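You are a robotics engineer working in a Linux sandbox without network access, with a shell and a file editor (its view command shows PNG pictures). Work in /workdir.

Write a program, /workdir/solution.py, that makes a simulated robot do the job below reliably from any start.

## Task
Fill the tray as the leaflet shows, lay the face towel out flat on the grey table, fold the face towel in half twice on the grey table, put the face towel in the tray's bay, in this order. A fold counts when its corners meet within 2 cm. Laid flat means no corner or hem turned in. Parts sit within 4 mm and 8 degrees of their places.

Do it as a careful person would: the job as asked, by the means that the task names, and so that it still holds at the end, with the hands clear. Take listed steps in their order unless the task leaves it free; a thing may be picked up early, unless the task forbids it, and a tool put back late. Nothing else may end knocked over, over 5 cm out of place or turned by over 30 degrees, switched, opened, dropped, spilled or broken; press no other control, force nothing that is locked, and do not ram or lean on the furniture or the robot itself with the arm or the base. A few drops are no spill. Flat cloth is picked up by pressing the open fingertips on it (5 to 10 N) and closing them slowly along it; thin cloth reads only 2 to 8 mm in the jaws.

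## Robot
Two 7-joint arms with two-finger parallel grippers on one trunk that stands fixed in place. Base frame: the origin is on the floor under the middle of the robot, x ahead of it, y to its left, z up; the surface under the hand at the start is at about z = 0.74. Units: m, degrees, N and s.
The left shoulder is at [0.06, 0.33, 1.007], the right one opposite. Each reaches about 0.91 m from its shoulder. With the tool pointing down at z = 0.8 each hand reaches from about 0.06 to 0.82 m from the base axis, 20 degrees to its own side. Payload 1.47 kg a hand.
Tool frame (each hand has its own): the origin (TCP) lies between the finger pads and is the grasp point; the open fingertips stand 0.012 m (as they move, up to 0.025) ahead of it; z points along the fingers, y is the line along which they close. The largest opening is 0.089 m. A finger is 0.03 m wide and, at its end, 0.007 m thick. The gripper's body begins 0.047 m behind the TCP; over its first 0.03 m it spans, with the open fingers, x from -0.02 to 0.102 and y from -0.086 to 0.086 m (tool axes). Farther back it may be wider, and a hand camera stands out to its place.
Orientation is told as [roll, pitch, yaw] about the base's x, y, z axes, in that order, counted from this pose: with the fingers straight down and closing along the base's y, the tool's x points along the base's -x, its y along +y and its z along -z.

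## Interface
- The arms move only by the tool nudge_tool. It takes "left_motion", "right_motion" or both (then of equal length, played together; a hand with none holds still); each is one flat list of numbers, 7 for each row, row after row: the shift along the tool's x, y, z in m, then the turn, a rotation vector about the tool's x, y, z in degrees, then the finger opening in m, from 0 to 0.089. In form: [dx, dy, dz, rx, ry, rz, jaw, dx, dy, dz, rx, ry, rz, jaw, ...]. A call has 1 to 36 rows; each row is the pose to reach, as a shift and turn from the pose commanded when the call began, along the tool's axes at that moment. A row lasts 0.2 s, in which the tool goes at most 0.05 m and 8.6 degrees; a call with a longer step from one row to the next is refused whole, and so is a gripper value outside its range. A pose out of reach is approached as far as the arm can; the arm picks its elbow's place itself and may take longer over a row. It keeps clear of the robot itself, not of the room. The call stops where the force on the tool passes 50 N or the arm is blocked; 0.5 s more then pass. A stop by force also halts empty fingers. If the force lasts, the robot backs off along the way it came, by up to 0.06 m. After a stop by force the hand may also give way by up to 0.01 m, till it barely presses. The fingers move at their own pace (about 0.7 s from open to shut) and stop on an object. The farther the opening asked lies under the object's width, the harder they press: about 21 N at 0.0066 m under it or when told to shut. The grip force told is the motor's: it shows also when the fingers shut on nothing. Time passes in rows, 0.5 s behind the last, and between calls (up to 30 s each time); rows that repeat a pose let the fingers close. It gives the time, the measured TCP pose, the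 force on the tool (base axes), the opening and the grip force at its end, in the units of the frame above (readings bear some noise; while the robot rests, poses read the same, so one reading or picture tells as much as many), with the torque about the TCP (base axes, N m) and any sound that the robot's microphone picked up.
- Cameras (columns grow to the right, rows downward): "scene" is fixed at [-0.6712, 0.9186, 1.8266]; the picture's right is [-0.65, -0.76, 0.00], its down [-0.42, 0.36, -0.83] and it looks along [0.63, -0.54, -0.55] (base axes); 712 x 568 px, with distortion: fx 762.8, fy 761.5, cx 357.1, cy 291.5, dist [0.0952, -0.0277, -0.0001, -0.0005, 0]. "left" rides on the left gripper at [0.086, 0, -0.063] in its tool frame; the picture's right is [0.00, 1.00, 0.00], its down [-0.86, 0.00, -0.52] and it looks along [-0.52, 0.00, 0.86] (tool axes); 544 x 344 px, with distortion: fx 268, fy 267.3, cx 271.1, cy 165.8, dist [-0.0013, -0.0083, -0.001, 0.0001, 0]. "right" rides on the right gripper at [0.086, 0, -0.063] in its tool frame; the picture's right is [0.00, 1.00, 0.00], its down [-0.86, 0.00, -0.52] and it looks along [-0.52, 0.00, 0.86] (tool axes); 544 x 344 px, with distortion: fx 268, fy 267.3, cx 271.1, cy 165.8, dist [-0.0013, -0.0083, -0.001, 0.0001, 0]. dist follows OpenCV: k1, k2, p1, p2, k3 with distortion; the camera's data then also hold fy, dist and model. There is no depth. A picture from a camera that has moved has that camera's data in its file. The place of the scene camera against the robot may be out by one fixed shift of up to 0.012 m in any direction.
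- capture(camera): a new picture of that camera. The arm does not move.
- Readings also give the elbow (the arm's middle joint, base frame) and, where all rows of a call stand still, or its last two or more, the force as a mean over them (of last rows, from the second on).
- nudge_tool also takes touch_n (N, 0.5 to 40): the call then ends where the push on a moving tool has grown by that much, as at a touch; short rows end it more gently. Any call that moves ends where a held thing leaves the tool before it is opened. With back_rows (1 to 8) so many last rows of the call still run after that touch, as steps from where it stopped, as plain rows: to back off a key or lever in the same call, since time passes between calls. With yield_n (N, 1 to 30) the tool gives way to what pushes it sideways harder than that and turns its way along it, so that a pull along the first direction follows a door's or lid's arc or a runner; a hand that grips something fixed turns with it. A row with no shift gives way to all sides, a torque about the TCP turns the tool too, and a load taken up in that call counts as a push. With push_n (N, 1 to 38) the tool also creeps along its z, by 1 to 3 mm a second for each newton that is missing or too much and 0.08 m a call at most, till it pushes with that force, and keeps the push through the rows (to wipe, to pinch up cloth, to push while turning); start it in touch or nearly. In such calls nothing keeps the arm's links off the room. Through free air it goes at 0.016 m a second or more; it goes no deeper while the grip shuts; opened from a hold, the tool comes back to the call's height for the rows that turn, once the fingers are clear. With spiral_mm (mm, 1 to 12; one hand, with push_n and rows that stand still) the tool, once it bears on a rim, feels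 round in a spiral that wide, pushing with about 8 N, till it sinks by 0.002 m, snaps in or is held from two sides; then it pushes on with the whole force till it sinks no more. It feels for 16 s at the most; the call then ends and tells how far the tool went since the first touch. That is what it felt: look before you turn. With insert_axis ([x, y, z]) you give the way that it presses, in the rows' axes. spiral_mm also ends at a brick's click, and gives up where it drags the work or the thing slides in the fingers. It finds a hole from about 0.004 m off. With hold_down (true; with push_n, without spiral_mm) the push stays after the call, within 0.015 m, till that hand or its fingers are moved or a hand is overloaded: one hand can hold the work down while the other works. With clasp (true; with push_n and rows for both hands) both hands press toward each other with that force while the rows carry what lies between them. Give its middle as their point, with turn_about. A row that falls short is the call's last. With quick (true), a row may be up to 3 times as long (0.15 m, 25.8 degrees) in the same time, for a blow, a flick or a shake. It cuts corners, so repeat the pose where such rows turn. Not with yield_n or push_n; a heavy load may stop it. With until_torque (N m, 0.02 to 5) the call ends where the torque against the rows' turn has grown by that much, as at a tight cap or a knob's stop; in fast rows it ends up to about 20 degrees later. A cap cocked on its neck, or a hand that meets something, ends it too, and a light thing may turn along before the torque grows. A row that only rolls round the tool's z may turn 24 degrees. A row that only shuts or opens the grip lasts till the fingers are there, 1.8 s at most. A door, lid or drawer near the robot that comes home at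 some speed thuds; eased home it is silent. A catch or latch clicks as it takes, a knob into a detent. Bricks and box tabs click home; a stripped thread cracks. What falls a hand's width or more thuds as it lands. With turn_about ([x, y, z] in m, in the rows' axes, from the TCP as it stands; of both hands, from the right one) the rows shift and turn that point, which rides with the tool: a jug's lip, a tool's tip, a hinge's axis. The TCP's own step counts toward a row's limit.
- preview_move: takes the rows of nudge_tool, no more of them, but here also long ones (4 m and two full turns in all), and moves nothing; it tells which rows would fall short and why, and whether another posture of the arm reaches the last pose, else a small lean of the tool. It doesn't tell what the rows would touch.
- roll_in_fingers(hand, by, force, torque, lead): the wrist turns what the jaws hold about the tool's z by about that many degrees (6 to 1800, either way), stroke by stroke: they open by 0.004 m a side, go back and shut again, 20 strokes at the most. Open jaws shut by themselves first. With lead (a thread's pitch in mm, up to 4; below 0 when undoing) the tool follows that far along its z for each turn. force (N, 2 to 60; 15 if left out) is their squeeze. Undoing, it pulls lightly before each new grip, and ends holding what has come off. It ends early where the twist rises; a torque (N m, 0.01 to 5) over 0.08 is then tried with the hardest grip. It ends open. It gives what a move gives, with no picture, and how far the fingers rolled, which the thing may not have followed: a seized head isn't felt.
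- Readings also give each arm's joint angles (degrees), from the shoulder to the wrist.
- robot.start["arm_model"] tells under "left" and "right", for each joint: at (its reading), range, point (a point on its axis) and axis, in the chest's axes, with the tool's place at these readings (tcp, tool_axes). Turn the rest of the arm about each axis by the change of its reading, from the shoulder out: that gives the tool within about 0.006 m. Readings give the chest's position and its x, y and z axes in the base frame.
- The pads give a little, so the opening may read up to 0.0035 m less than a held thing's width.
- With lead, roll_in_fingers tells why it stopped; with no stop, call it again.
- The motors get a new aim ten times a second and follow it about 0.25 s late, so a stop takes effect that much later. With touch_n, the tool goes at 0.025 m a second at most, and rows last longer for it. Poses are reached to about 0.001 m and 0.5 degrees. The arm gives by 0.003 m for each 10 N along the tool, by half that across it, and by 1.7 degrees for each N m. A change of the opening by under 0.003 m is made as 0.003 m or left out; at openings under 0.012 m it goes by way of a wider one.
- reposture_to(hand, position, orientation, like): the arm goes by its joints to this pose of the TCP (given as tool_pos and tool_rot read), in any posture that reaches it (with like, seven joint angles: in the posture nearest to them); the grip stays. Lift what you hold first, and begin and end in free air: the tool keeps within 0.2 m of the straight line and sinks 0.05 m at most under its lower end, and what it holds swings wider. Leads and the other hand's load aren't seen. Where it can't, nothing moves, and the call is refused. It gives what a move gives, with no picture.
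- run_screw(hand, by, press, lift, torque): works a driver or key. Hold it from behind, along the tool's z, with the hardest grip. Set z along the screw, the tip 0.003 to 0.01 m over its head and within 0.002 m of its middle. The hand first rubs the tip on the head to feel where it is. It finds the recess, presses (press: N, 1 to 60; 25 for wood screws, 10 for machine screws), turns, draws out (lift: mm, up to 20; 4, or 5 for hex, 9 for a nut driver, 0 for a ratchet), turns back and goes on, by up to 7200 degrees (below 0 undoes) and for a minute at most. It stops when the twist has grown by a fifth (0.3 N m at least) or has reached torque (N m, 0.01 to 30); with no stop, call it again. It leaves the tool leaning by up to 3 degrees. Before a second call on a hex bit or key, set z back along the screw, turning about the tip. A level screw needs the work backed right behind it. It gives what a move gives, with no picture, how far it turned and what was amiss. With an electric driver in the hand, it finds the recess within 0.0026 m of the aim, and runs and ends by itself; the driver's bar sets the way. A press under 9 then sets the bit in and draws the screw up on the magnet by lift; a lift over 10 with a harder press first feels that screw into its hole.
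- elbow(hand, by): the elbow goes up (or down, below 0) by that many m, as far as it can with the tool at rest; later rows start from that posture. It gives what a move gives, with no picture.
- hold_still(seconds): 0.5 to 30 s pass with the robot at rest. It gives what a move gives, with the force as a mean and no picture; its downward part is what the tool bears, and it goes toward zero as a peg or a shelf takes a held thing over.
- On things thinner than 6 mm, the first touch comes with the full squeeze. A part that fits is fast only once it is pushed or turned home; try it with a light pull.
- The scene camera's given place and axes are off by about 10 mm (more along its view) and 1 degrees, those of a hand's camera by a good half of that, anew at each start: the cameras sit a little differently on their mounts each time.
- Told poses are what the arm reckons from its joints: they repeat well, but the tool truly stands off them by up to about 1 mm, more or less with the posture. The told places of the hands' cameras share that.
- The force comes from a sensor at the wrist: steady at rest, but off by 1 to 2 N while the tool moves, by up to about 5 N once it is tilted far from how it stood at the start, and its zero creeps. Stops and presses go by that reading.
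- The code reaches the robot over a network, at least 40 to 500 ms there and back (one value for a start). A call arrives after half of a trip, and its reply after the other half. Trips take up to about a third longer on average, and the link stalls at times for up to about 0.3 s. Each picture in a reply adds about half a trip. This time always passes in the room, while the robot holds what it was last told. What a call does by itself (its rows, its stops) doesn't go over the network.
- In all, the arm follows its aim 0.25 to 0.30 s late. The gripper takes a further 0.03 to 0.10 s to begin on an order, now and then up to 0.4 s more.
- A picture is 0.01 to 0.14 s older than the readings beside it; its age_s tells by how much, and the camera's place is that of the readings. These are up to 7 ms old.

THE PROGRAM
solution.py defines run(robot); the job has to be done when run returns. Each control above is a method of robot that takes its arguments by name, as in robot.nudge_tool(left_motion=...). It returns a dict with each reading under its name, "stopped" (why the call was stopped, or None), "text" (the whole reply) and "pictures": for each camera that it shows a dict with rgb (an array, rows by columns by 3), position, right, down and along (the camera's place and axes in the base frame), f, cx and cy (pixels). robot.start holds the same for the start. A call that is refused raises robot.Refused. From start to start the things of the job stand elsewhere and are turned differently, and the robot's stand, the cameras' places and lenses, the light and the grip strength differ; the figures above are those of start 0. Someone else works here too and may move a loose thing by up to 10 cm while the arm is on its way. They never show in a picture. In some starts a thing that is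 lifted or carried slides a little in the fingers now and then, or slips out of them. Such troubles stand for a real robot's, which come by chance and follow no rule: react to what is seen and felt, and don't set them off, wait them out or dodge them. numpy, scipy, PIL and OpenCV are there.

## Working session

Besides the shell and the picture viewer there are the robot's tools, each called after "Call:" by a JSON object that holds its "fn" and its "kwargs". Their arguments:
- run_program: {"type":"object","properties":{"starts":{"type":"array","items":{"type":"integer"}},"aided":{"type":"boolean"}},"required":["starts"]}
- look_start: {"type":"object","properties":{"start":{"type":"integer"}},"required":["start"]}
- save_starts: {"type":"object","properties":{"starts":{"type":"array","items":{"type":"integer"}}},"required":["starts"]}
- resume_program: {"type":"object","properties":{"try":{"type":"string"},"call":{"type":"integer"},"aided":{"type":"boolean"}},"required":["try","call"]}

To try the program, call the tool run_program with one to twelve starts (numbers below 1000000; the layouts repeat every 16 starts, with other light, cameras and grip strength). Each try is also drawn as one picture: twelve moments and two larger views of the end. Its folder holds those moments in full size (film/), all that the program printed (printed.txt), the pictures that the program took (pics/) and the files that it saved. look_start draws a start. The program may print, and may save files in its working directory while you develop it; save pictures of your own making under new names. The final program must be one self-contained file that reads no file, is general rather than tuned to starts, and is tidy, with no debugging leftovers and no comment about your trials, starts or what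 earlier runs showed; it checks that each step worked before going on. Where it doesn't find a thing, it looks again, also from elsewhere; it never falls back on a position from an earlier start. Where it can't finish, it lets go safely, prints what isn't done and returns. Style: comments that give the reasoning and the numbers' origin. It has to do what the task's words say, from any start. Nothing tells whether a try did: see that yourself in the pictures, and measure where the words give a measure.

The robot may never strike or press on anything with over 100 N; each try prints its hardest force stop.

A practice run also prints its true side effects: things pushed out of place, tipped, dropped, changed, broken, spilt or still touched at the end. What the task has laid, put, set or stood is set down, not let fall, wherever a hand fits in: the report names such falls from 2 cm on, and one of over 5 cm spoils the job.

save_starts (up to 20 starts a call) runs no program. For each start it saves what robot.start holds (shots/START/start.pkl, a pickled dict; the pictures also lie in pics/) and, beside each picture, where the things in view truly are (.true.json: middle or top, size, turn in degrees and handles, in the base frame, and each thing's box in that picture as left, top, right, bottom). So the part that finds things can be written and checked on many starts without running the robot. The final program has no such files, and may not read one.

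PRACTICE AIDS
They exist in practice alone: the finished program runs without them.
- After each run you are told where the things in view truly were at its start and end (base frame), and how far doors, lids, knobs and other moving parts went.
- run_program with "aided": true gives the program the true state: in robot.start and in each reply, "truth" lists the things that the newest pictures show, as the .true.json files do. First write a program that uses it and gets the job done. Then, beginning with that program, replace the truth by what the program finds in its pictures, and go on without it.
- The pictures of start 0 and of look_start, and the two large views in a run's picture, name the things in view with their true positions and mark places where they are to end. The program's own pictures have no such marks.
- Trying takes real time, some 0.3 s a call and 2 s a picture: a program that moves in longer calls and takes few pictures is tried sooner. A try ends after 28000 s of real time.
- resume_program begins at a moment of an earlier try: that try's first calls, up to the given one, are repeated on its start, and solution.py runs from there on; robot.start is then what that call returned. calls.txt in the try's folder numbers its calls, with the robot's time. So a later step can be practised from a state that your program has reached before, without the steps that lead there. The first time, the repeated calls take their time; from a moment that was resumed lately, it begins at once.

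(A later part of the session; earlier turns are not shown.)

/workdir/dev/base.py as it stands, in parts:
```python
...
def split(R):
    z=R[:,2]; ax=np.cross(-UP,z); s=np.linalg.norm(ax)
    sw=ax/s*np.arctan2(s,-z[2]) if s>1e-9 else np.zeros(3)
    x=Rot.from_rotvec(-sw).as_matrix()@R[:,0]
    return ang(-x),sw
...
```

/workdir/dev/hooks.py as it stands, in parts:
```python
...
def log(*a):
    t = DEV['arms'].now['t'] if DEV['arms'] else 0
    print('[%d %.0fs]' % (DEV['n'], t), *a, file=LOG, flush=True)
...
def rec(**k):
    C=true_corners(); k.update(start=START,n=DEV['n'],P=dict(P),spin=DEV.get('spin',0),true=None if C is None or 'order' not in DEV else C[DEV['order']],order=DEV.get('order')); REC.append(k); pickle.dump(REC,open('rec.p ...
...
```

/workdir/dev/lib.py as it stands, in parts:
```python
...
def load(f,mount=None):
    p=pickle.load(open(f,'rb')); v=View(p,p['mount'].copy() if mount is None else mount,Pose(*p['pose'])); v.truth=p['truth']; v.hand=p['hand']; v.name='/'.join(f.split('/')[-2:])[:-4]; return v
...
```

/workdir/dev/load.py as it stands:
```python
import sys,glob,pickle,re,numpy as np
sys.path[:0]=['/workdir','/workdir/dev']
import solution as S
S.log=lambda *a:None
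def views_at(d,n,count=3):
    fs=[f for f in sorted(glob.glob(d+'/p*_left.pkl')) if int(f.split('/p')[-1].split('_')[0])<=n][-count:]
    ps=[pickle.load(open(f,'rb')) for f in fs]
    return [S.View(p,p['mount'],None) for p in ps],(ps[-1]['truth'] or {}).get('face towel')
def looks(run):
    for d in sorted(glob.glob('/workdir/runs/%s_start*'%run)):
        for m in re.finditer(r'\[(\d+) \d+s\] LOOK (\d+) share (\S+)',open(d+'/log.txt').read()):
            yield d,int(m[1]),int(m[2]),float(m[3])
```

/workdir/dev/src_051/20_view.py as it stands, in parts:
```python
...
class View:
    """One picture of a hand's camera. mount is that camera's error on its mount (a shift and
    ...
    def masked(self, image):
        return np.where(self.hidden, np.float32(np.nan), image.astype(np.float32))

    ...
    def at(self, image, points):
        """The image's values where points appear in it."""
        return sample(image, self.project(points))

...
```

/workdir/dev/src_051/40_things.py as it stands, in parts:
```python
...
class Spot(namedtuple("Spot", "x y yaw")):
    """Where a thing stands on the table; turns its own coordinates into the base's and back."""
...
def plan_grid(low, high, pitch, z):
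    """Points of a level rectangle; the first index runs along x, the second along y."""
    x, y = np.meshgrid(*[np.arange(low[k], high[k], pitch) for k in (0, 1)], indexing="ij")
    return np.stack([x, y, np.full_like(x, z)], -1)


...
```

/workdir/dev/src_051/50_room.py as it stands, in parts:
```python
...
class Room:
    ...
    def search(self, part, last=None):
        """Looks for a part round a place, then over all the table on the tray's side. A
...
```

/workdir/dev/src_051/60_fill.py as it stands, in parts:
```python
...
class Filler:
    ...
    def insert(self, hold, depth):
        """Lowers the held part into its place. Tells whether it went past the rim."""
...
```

View /workdir/tmp/m.png

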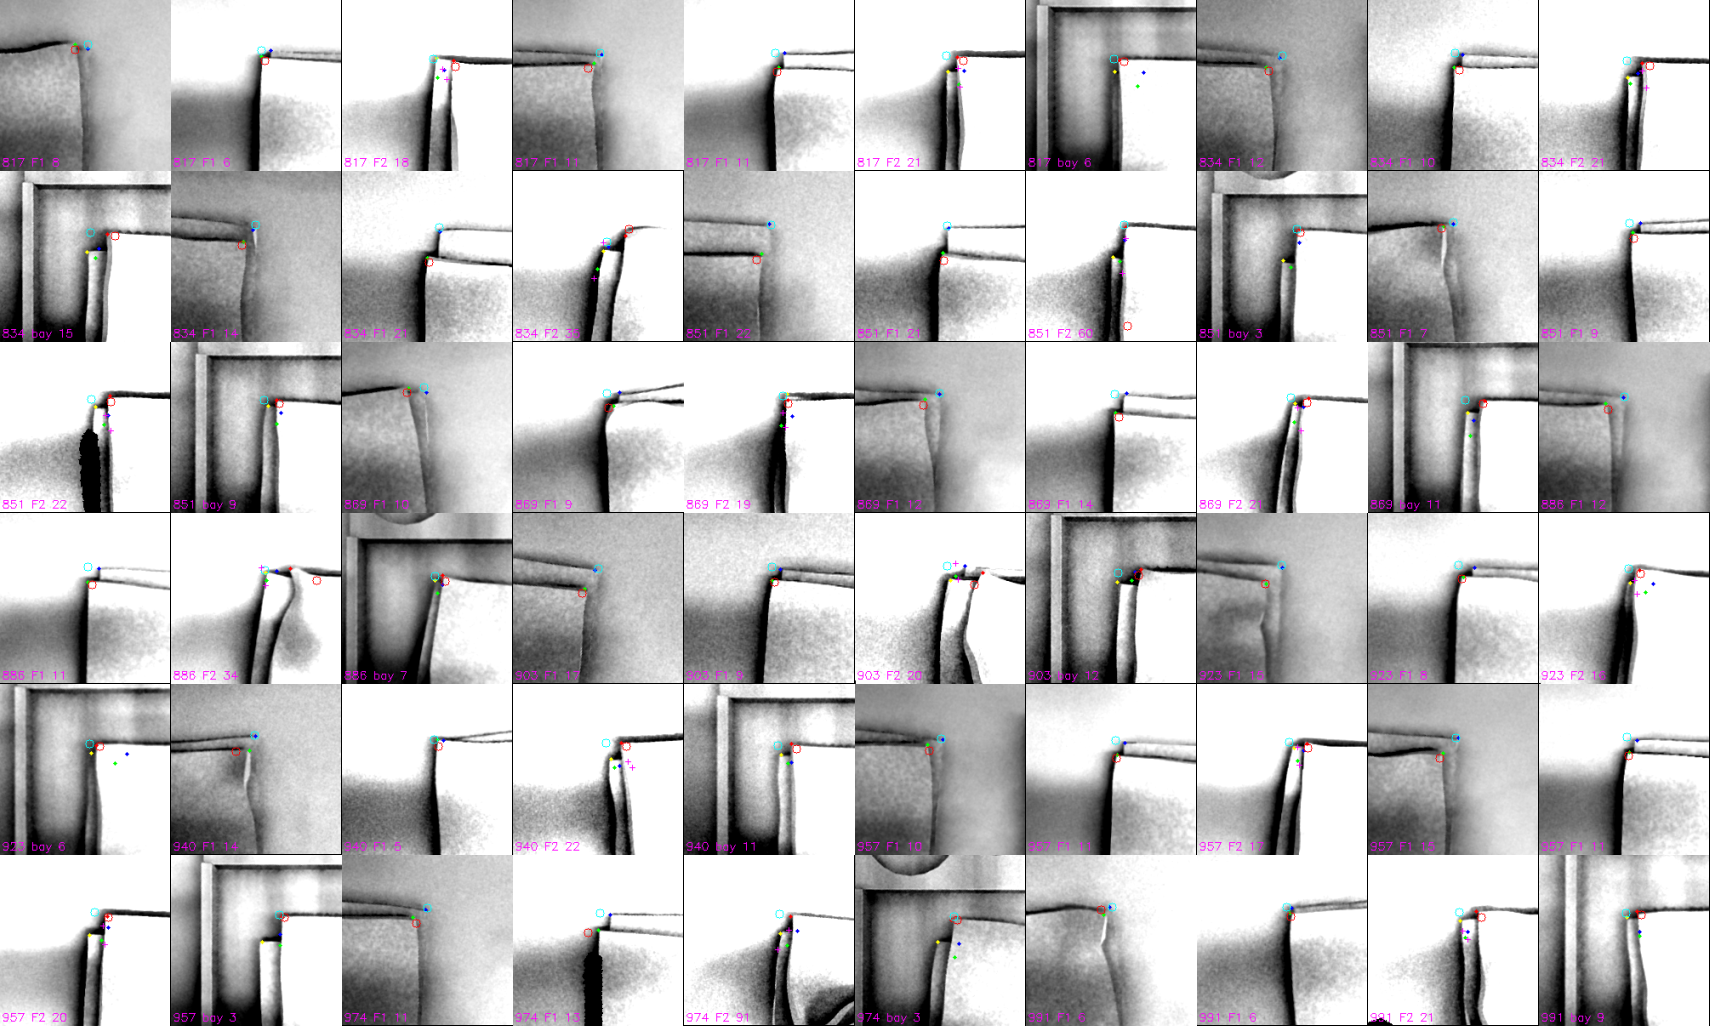

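```bash
cd /workdir; for s in 817 923 834 851 869 886 903 940 957 974 991; do grep -B1 -A1 "pinched" runs/052_start$s/log.txt | grep -v "^--" | cut -c1-110 | sed "s/^/$s /"; grep -h "FOLD2" runs/052_start$s/log.txt | tail -1; done; python3 tmp/t8.py 052 | head -3; python3 - <<'E'
import pickle,glob,numpy as np
for d in sorted(glob.glob('/workdir/runs/052_start*')):
    try: R=pickle.load(open(d+'/rec.pkl','rb'))
    except Exception: continue
    for r in R:
        if r['stage']==2: print(d[-3:],np.round(r['quad'][:,:2],3).tolist())
E
```

```text
817 [238 575s]   pinch left end 0.0112 w 0.0121 corner3 [55.0, 106.0, -1.0]
817 [238 575s]   pinched L2 [-9, 3, 7] L3 [0, 11, 12] L4 [7, 3, 19] max 16
817 [248 600s] LOOK 13 share 0.29 ('open', 0.27, 'sides', [0.011, 0.023, 0.012, 0.017])
[229 554s] FOLD2 L2 [-9, 3, 7] L3 [-1, 10, 12] L4 [7, 4, 19] max 16
923 [193 450s]   pinch left end 0.0115 w 0.0124 corner0 [73.0, 98.0, -9.0]
923 [193 450s]   pinched L2 [-6, 5, 6] L3 [-1, 14, 14] L4 [5, 8, 24] max 14
923 [203 473s] LOOK 10 share 0.29 ('open', 0.27, 'sides', [0.01, 0.029, 0.015, 0.017])
[184 431s] FOLD2 L2 [-6, 5, 6] L3 [-1, 14, 14] L4 [5, 8, 25] max 14
834 [95 225s]   pinch left end 0.0132 w 0.0092 corner2 [77.0, 99.0, 17.0]
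834 [95 225s]   pinched L2 [-7, 5, 5] L3 [-4, 7, 10] L4 [2, -4, 26] max 12
834 [105 248s] LOOK 6 share 0.28 ('open', 0.27, 'sides', [0.008, 0.009, 0.027, 0.021])
834 [210 491s]   pinch left end 0.0126 w 0.0097 corner3 [81.0, 92.0, -8.0]
834 [210 491s]   pinched L2 [-16, 7, 6] L3 [-4, 3, 9] L4 [8, -12, 2] max 30
834 [220 517s] LOOK 13 share 0.29 ('open', 0.28, 'sides', [0.017, 0.02, 0.014, 0.024])
[204 479s] FOLD2 L2 [-15, 7, 6] L3 [-4, 3, 9] L4 [7, -11, 2] max 28
851 [104 236s]   pinch left end 0.0129 w 0.0096 corner1 [63.0, 107.0, -3.0]
851 [104 236s]   pinched L2 [-14, 4, 7] L3 [-10, 8, 13] L4 [7, -2, 14] max 21
851 [114 259s] LOOK 6 share 0.29 ('open', 0.27, 'sides', [0.014, 0.018, 0.008, 0.021])
851 [237 545s]   pinch left end 0.0115 w 0.0096 corner3 [56.0, 111.0, -4.0]
851 [237 545s]   pinched L2 [-6, 3, 4] L3 [5, 7, 8] L4 [11, -3, 17] max 18
851 [247 567s] LOOK 13 share 0.28 ('open', 0.27, 'sides', [0.013, 0.012, 0.02, 0.009])
[228 526s] FOLD2 L2 [-6, 3, 4] L3 [5, 8, 8] L4 [11, -1, 17] max 17
869 [242 560s]   pinch left end 0.0106 w 0.0108 corner2 [60.0, 108.0, -2.0]
869 [242 560s]   pinched L2 [-11, 5, 4] L3 [1, 5, 11] L4 [4, -3, 22] max 17
869 [252 585s] LOOK 14 share 0.28 ('open', 0.26, 'sides', [0.016, 0.025, 0.011, 0.015])
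[236 549s] FOLD2 L2 [-10, 6, 4] L3 [1, 5, 11] L4 [3, -3, 22] max 15
886 [152 374s]   pinch left end 0.0116 w 0.0105 corner0 [68.0, 94.0, 14.0]
886 [152 374s]   pinched L2 [-8, 5, 6] L3 [-3, 5, 14] L4 [-2, -9, 23] max 15
886 [162 396s] LOOK 9 share 0.27 ('open', 0.26, 'sides', [0.01, 0.021, 0.009, 0.01])
[146 361s] FOLD2 L2 [-7, 6, 6] L3 [-3, 6, 14] L4 [-2, -9, 23] max 15
903 [128 309s]   pinch left end 0.0142 w 0.0096 corner2 [71.0, 92.0, 5.0]
903 [128 309s]   pinched L2 [-7, 6, 5] L3 [-11, 9, 21] L4 [-5, -9, 15] max 18
903 [138 335s] LOOK 7 share 0.27 ('open', 0.26, 'sides', [0.015, 0.008, 0.016, 0.016])
[122 297s] FOLD2 L2 [-7, 6, 5] L3 [-11, 9, 21] L4 [-6, -10, 16] max 19
940 [179 430s]   pinch left end 0.0119 w 0.0099 corner2 [55.0, 113.0, -9.0]
940 [179 430s]   pinched L2 [0, 4, 6] L3 [4, 6, 12] L4 [13, -2, 21] max 14
940 [182 445s] TEXT left hand out of reach, approached as far as the arm can: row 5 (row 5: the arm is stretched; 
[170 409s] FOLD2 L2 [-1, 3, 6] L3 [4, 5, 12] L4 [13, -2, 21] max 14
957 [242 556s]   pinch left end 0.0106 w 0.0107 corner0 [63.0, 105.0, -3.0]
957 [242 556s]   pinched L2 [-9, 4, 5] L3 [-5, 11, 9] L4 [6, 0, 14] max 15
957 [252 580s] LOOK 13 share 0.28 ('open', 0.27, 'sides', [0.012, 0.009, 0.016, 0.02])
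[236 544s] FOLD2 L2 [-8, 4, 5] L3 [-5, 11, 10] L4 [6, 0, 14] max 15
974 [179 453s]   pinch left end 0.0119 w 0.0128 corner1 [74.0, 97.0, -9.0]
974 [179 453s]   pinched L2 [-9, 7, 6] L3 [-1, 12, 7] L4 [9, 4, 13] max 18
974 [189 480s] LOOK 10 share 0.29 ('open', 0.27, 'sides', [0.015, 0.011, 0.017, 0.017])
[173 440s] FOLD2 L2 [-10, 7, 6] L3 [-2, 12, 7] L4 [9, 5, 13] max 19
991 [120 274s]   pinch left end 0.0103 w 0.0104 corner3 [56.0, 110.0, -2.0]
991 [120 274s]   pinched L2 [-3, 0, 5] L3 [7, 4, 12] L4 [10, -6, 21] max 14
991 [130 297s] LOOK 7 share 0.28 ('open', 0.27, 'sides', [0.006, 0.022, 0.011, 0.015])
[114 263s] FOLD2 L2 [-4, 1, 5] L3 [6, 4, 12] L4 [10, -6, 21] max 15
817 [[0.487, 0.238], [0.644, 0.227], [0.651, 0.387], [0.49, 0.392]]
817 [[0.482, 0.289], [0.639, 0.286], [0.636, 0.445], [0.475, 0.444]]
834 [[0.49, 0.125], [0.647, 0.119], [0.654, 0.277], [0.493, 0.279]]
834 [[0.52, 0.177], [0.678, 0.157], [0.692, 0.316], [0.529, 0.33]]
851 [[0.515, 0.282], [0.68, 0.272], [0.684, 0.429], [0.523, 0.438]]
851 [[0.499, 0.258], [0.654, 0.26], [0.65, 0.421], [0.484, 0.41]]
869 [[0.445, 0.328], [0.597, 0.328], [0.597, 0.486], [0.435, 0.481]]
869 [[0.44, 0.314], [0.596, 0.3], [0.604, 0.458], [0.446, 0.468]]
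886 [[0.591, 0.279], [0.747, 0.264], [0.748, 0.421], [0.599, 0.433]]
903 [[0.576, 0.207], [0.73, 0.19], [0.735, 0.354], [0.589, 0.359]]
923 [[0.481, 0.238], [0.641, 0.223], [0.648, 0.381], [0.493, 0.396]]
940 [[0.476, 0.124], [0.63, 0.136], [0.621, 0.296], [0.455, 0.276]]
957 [[0.496, 0.177], [0.653, 0.158], [0.661, 0.319], [0.506, 0.332]]
957 [[0.53, 0.22], [0.687, 0.207], [0.696, 0.368], [0.535, 0.375]]
974 [[0.436, 0.332], [0.593, 0.316], [0.606, 0.479], [0.443, 0.47]]
991 [[0.581, 0.344], [0.738, 0.339], [0.732, 0.498], [0.567, 0.488]]
```

```bash
cd /workdir; cat > tmp/t11.py <<'E'
import sys,glob,pickle,re,numpy as np,ast
rows=[]
for run in sys.argv[1:]:
  for d in sorted(glob.glob('/workdir/runs/%s_start*'%run)):
    try: R=[r for r in pickle.load(open(d+'/rec.pkl','rb')) if r['stage']!='corner']
    except Exception: continue
    L=open(d+'/log.txt').read()
    J={int(l.split()[0]):[np.array(ast.literal_eval(x)) for x in re.findall(r'\[.*?\]',l)] for l in open(d+'/joints.txt')}
    for i,r in enumerate(R):
        if r['stage']==2 and i+1<len(R) and R[i+1]['stage']==3:
            h=R[i+1]; q=r['quad']; T0=r['true']; F=h['true']
            w=[(float(m[4]),int(m[1]),float(m[3])) for m in re.finditer(r'\[(\d+) \d+s\]   pinch (\w+) end (\S+) w (\S+) corner\d (.*)',L) if r['n']<int(m[1])<h['n']][0]
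            a=np.degrees(np.arctan2(*(q[1]-q[0])[1::-1])); M=np.array([[np.cos(np.radians(a)),-np.sin(np.radians(a)),0],[np.sin(np.radians(a)),np.cos(np.radians(a)),0],[0,0,1]])
            s=lambda k:np.round(((F[k]-F[2])-(T0[k]-T0[2])@M)*1e3).astype(int)[:2]
            pin=(J[w[1]][2]-q[0])@M
            rows.append((w[0],'%s w %.1f z %.1f touch z %.1f turn %3.0f pin (%.0f %.0f) near %.0f far %.0f shift L2 %s L3 %s L4 %s'%(d[-12:],w[0]*1e3,w[2]*1e3,(J[w[1]-1][2][2]-.74)*1e3,a,pin[0]*1e3,pin[1]*1e3,np.linalg.norm(q[3]-q[0])*1e3,np.linalg.norm(q[2]-q[1])*1e3,s(3),s(0),s(1))))
for r in sorted(rows): print(r[1])
E
python3 tmp/t11.py 040 044 052
```

```text
044_start674 w 9.2 z 12.7 touch z 27.8 turn  -6 pin (77 34) near 152 far 159 shift L2 [-1  0] L3 [1 4] L4 [54 93]
052_start834 w 9.2 z 13.2 touch z 28.0 turn  -2 pin (81 35) near 154 far 158 shift L2 [ 1 -3] L3 [1 1] L4 [ 3 -2]
044_start743 w 9.3 z 11.9 touch z 28.4 turn  -3 pin (77 34) near 151 far 159 shift L2 [-1  0] L3 [-1  1] L4 [2 1]
052_start851 w 9.6 z 11.5 touch z 27.7 turn   1 pin (80 34) near 153 far 161 shift L2 [-1  0] L3 [-1  0] L4 [-5  3]
052_start851 w 9.6 z 12.9 touch z 27.5 turn  -4 pin (85 36) near 156 far 158 shift L2 [-2  3] L3 [-1  3] L4 [0 0]
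052_start903 w 9.6 z 14.2 touch z 27.7 turn  -6 pin (81 35) near 153 far 163 shift L2 [ 2 -3] L3 [4 2] L4 [5 7]
044_start725 w 9.7 z 11.1 touch z 27.7 turn  -2 pin (79 34) near 150 far 161 shift L2 [-1  1] L3 [ 4 -4] L4 [ 3 -2]
044_start761 w 9.7 z 12.2 touch z 27.8 turn  -7 pin (80 34) near 154 far 154 shift L2 [1 1] L3 [0 4] L4 [2 2]
044_start794 w 9.7 z 12.7 touch z 27.7 turn  -8 pin (78 36) near 152 far 162 shift L2 [0 0] L3 [3 3] L4 [6 4]
052_start834 w 9.7 z 12.6 touch z 27.9 turn  -7 pin (82 34) near 153 far 160 shift L2 [-1  3] L3 [1 3] L4 [ 4 -2]
052_start940 w 9.9 z 11.9 touch z 27.8 turn   4 pin (79 34) near 154 far 160 shift L2 [ 0 -1] L3 [0 1] L4 [-4  2]
052_start991 w 10.4 z 10.3 touch z 27.6 turn  -2 pin (80 35) near 144 far 160 shift L2 [ 1 -1] L3 [2 4] L4 [0 8]
044_start780 w 10.5 z 11.6 touch z 27.6 turn  -5 pin (78 34) near 152 far 157 shift L2 [-4  2] L3 [0 0] L4 [0 5]
052_start886 w 10.5 z 11.6 touch z 27.8 turn  -6 pin (81 34) near 154 far 157 shift L2 [ 2 -2] L3 [ 5 -2] L4 [4 8]
052_start957 w 10.7 z 10.6 touch z 27.9 turn  -5 pin (81 35) near 155 far 161 shift L2 [ 1 -3] L3 [1 0] L4 [ 4 -2]
044_start646 w 10.8 z 13.5 touch z 27.9 turn  -8 pin (81 36) near 148 far 156 shift L2 [0 3] L3 [ 4 -1] L4 [9 1]
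052_start869 w 10.8 z 10.6 touch z 27.4 turn  -5 pin (80 35) near 154 far 158 shift L2 [ 0 -3] L3 [ 3 -2] L4 [ 7 -4]
040_start483 w 10.9 z 12.6 touch z 28.1 turn   6 pin (78 34) near 151 far 162 shift L2 [ 2 -2] L3 [ 2 -3] L4 [ 2 -3]
044_start638 w 11.0 z 11.6 touch z 27.5 turn  -4 pin (79 35) near 156 far 156 shift L2 [-4 -2] L3 [-4  1] L4 [ 0 -1]
044_start743 w 11.2 z 12.2 touch z 28.6 turn  -3 pin (80 35) near 151 far 160 shift L2 [-2  5] L3 [2 1] L4 [3 6]
044_start671 w 11.5 z 10.8 touch z 27.7 turn  -1 pin (78 35) near 149 far 162 shift L2 [-1  0] L3 [ 1 -4] L4 [ 0 -3]
040_start400 w 12.0 z 12.2 touch z 27.6 turn  -2 pin (76 34) near 153 far 161 shift L2 [1 0] L3 [3 5] L4 [3 4]
044_start692 w 12.1 z 11.1 touch z 28.0 turn   2 pin (77 34) near 155 far 160 shift L2 [-2 -1] L3 [ 3 -5] L4 [ 0 -5]
052_start817 w 12.1 z 11.2 touch z 27.7 turn  -1 pin (81 34) near 155 far 159 shift L2 [0 1] L3 [1 8] L4 [-1 11]
044_start692 w 12.4 z 10.7 touch z 28.0 turn  -3 pin (78 34) near 151 far 162 shift L2 [-4  0] L3 [-3  1] L4 [0 9]
052_start923 w 12.4 z 11.5 touch z 27.9 turn  -6 pin (82 34) near 158 far 158 shift L2 [0 4] L3 [2 9] L4 [-1 11]
040_start589 w 12.5 z 12.2 touch z 27.8 turn   1 pin (80 34) near 153 far 160 shift L2 [-4  5] L3 [1 9] L4 [ 1 11]
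044_start705 w 12.8 z 10.4 touch z 28.3 turn   5 pin (78 34) near 152 far 158 shift L2 [ 3 -6] L3 [ 18 -10] L4 [  9 -11]
052_start974 w 12.8 z 11.9 touch z 27.9 turn  -6 pin (81 35) near 138 far 164 shift L2 [ 2 -3] L3 [4 2] L4 [ 7 -1]
040_start536 w 14.0 z 10.7 touch z 27.7 turn  -2 pin (80 35) near 153 far 160 shift L2 [ 0 -5] L3 [ 3 -2] L4 [ 5 -5]
044_start780 w 14.1 z 10.5 touch z 27.5 turn  -6 pin (76 35) near 152 far 157 shift L2 [-2 -1] L3 [5 3] L4 [3 2]
040_start516 w 15.2 z 12.3 touch z 28.2 turn  -2 pin (77 35) near 149 far 165 shift L2 [0 2] L3 [2 2] L4 [-1  7]
040_start466 w 16.3 z 10.5 touch z 27.6 turn  -2 pin (81 35) near 156 far 161 shift L2 [0 1] L3 [5 1] L4 [4 3]
```

```bash
cd /workdir; cat > tmp/edge.py <<'E'
import sys; sys.path.insert(0,'/workdir/dev')
from load import *
import cv2,ast
from scipy import ndimage
for d in sorted(sum([glob.glob('/workdir/runs/%s_start*'%r) for r in sys.argv[1:]],[])):
    L=open(d+'/log.txt').read(); m=re.search(r'tray (\[.*?\]) edge (\S+)',L)
    if not m: continue
    tray=S.Spot(*ast.literal_eval(m[1])); fs=sorted(glob.glob(d+'/p*.pkl')); ps=[pickle.load(open(f,'rb')) for f in fs[:10]]
    mount={p['hand']:None for p in ps}
    for f in fs[-1:]+fs[10:11]: pass
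    allp={h:pickle.load(open([f for f in fs if h in f][-1],'rb'))['mount'] for h in mount}
    views=[S.View(p,allp[p['hand']],None) for p in ps[:4]]
    grid=S.plan_grid((tray.x-.36,tray.y+.14),(tray.x-.10,tray.y+.6),.002,.74); out=[]
    for view in views:
        light,strength=(view.at(view.masked(i),grid) for i in (view.light,view.strength))
        step=np.abs(np.log(light[4:]/light[:-4]))+np.abs(strength[4:]-strength[:-4])
        b=np.sum(step>.15,1)/np.maximum(np.isfinite(step).sum(1),100); k=np.argmin(abs(grid[2:-2,0,0]-(tray.x-.195)))
        out.append('%.2f/%d/%.2f'%(b[k-5:k+6].max(),np.isfinite(step[k]).sum(),b[k+8:].max()))
    print(d[-12:],'%.3f'%(tray.x-.195),m[2][:5],out)
    if m[2]=='None': cv2.imwrite('/workdir/tmp/m.png',np.hstack([p['rgb'][...,::-1] for p in ps[:4] if p['hand']=='left']))
E
python3 tmp/edge.py 040 044 052
```

```text
040_start400 0.200 0.197 ['0.00/0/0.00', '0.00/0/0.00', '0.20/16/0.00', '0.00/0/0.00']
040_start430 0.250 0.250 ['0.00/0/0.00', '0.00/0/0.00', '1.00/109/0.00', '0.69/51/0.00']
040_start438 0.400 0.399 ['1.00/145/0.00', '0.48/48/0.00', '1.00/230/0.00', '0.42/42/0.00']
040_start463 0.349 0.350 ['0.00/0/0.00', '0.14/44/0.00', '1.00/211/0.00', '0.42/42/0.00']
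040_start466 0.301 0.301 ['0.00/0/0.00', '0.00/0/0.06', '1.00/115/0.05', '0.00/0/0.10']
040_start483 0.301 0.300 ['0.00/0/0.00', '0.00/0/0.03', '1.00/145/0.00', '0.63/63/0.00']
040_start497 0.249 0.250 ['0.00/0/0.00', '0.00/0/0.00', '1.00/143/0.00', '0.00/0/0.00']
040_start516 0.250 0.251 ['0.00/0/0.00', '0.00/0/0.00', '1.00/132/0.00', '0.80/76/0.19']
040_start536 0.351 0.350 ['0.00/0/0.06', '0.42/39/0.22', '1.00/230/0.11', '0.90/90/0.16']
040_start554 0.251 0.249 ['0.00/0/0.00', '0.00/0/0.00', '1.00/143/0.00', '0.47/36/0.00']
040_start571 0.249 0.251 ['0.00/0/0.00', '0.00/0/0.00', '1.00/123/0.00', '0.49/49/0.02']
040_start589 0.299 0.300 ['0.00/0/0.00', '0.00/0/0.00', '1.00/146/0.00', '0.87/86/0.01']
044_start608 0.200 0.193 ['0.00/0/0.00', '0.00/0/0.00', '0.17/15/0.00', '0.00/0/0.00']
044_start638 0.250 0.250 ['0.00/0/0.00', '0.00/0/0.00', '1.00/132/0.00', '0.00/0/0.00']
044_start646 0.401 0.400 ['1.00/99/0.00', '0.32/25/0.03', '1.00/230/0.00', '0.42/42/0.05']
044_start671 0.350 0.349 ['0.00/0/0.00', '0.32/30/0.00', '1.00/214/0.00', '0.40/40/0.00']
044_start674 0.298 0.299 ['0.00/0/0.00', '0.00/0/0.37', '1.00/132/0.02', '0.84/105/0.16']
044_start692 0.248 0.247 ['0.00/0/0.00', '0.00/0/0.00', '0.99/146/0.00', '0.87/87/0.00']
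044_start705 0.251 0.250 ['0.00/0/0.00', '0.00/0/0.00', '1.00/136/0.00', '0.64/59/0.26']
044_start725 0.250 0.250 ['0.00/0/0.00', '0.00/0/0.00', '1.00/137/0.09', '0.87/80/0.17']
044_start743 0.349 0.349 ['0.00/0/0.00', '0.48/34/0.00', '1.00/217/0.00', '0.91/91/0.00']
044_start761 0.349 0.350 ['0.00/0/0.00', '0.64/40/0.00', '0.99/217/0.00', '0.90/84/0.00']
044_start780 0.250 0.251 ['0.00/0/0.00', '0.00/0/0.00', '1.00/128/0.00', '0.05/0/0.00']
044_start794 0.249 0.248 ['0.00/0/0.00', '0.00/0/0.00', '1.00/142/0.00', '0.00/0/0.00']
052_start800 0.200 None ['0.00/0/0.00', '0.00/0/0.00', '0.17/16/0.02', '0.00/0/0.04']
052_start817 0.250 0.248 ['0.00/0/0.00', '0.00/0/0.00', '1.00/141/0.00', '0.60/60/0.00']
052_start834 0.300 0.299 ['0.00/0/0.00', '0.00/0/0.40', '1.00/126/0.03', '1.00/113/0.17']
052_start851 0.300 0.299 ['0.00/0/0.00', '0.00/0/0.04', '1.00/145/0.00', '0.66/66/0.00']
052_start869 0.249 0.249 ['0.00/0/0.00', '0.00/0/0.00', '1.00/147/0.08', '0.89/89/0.11']
052_start886 0.401 0.400 ['0.62/29/0.00', '0.43/36/0.03', '1.00/230/0.00', '0.45/44/0.04']
052_start903 0.350 0.351 ['0.00/0/0.00', '0.17/12/0.02', '1.00/230/0.00', '0.91/91/0.00']
052_start923 0.250 0.251 ['0.00/0/0.00', '0.00/0/0.00', '1.00/143/0.00', '0.62/62/0.00']
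052_start940 0.249 0.250 ['0.00/0/0.00', '0.00/0/0.00', '1.00/97/0.00', '0.00/0/0.00']
052_start957 0.300 0.300 ['0.00/0/0.00', '0.00/0/0.00', '1.00/142/0.00', '0.81/68/0.00']
052_start974 0.250 0.251 ['0.00/0/0.00', '0.00/0/0.00', '1.00/127/0.00', '0.00/0/0.00']
052_start991 0.349 0.349 ['0.20/0/0.00', '0.40/40/0.00', '0.98/177/0.00', '0.40/40/0.00']
```

View /workdir/tmp/m.png

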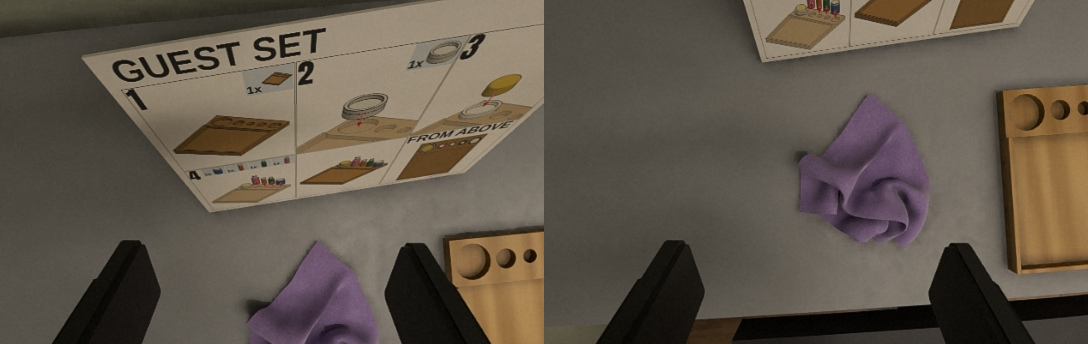

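```bash
cd /workdir; for r in 010 011 012 013 014 015 016 017; do ls -d runs/${r}_* 2>/dev/null | tr '\n' ' '; echo; done; grep -c LOST runs/01[0-9]_start*/log.txt | grep -v ":0" | tr '\n' ' '; echo; grep -h "LOST\|UNFINISHED" runs/013_start*/log.txt | cut -c1-260; grep -l UNFINISHED runs/01[0-9]_start*/log.txt
```

```text
runs/010_start0 runs/010_start11 runs/010_start12 runs/010_start13 runs/010_start2 runs/010_start6 
runs/011_start6 
runs/012_start0 runs/012_start6 
runs/013_start1 runs/013_start10 runs/013_start11 runs/013_start13 runs/013_start15 runs/013_start2 runs/013_start3 runs/013_start4 runs/013_start5 runs/013_start7 runs/013_start8 runs/013_start9 
runs/014_start1 runs/014_start12 runs/014_start14 runs/014_start9 
runs/015_start1 runs/015_start12 runs/015_start14 runs/015_start9 
runs/016_start0 runs/016_start6 
runs/017_start1 runs/017_start12 runs/017_start14 runs/017_start15 runs/017_start2 runs/017_start6 runs/017_start7 runs/017_start9 
runs/013_start1/log.txt:1 runs/013_start9/log.txt:2 runs/015_start12/log.txt:1 runs/015_start14/log.txt:1 runs/015_start9/log.txt:1 
[101 170s] LOST bath foam {'name': 'bath foam bottle', 'centre': [0.699, -0.386, 0.755], 'size': [0.03, 0.03, 0.085], 'yaw': -133.0, 'tilt': 90, 'foot_top_z': [0.739, 0.771]}
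[112 190s] UNFINISHED the bath foam was not found standing on the table
[95 192s] LOST bath foam {'name': 'bath foam bottle', 'centre': [0.624, -0.354, 0.782], 'size': [0.03, 0.03, 0.085], 'yaw': -6.0, 'tilt': 0, 'foot_top_z': [0.74, 0.825]}
[106 211s] LOST bath foam {'name': 'bath foam bottle', 'centre': [0.673, -0.394, 0.755], 'size': [0.03, 0.03, 0.085], 'yaw': 49.0, 'tilt': 90, 'foot_top_z': [0.734, 0.776]}
[117 232s] UNFINISHED the bath foam was not found standing on the table
runs/013_start1/log.txt
runs/013_start9/log.txt
runs/014_start12/log.txt
runs/014_start14/log.txt
runs/014_start9/log.txt
runs/015_start12/log.txt
runs/015_start9/log.txt
```

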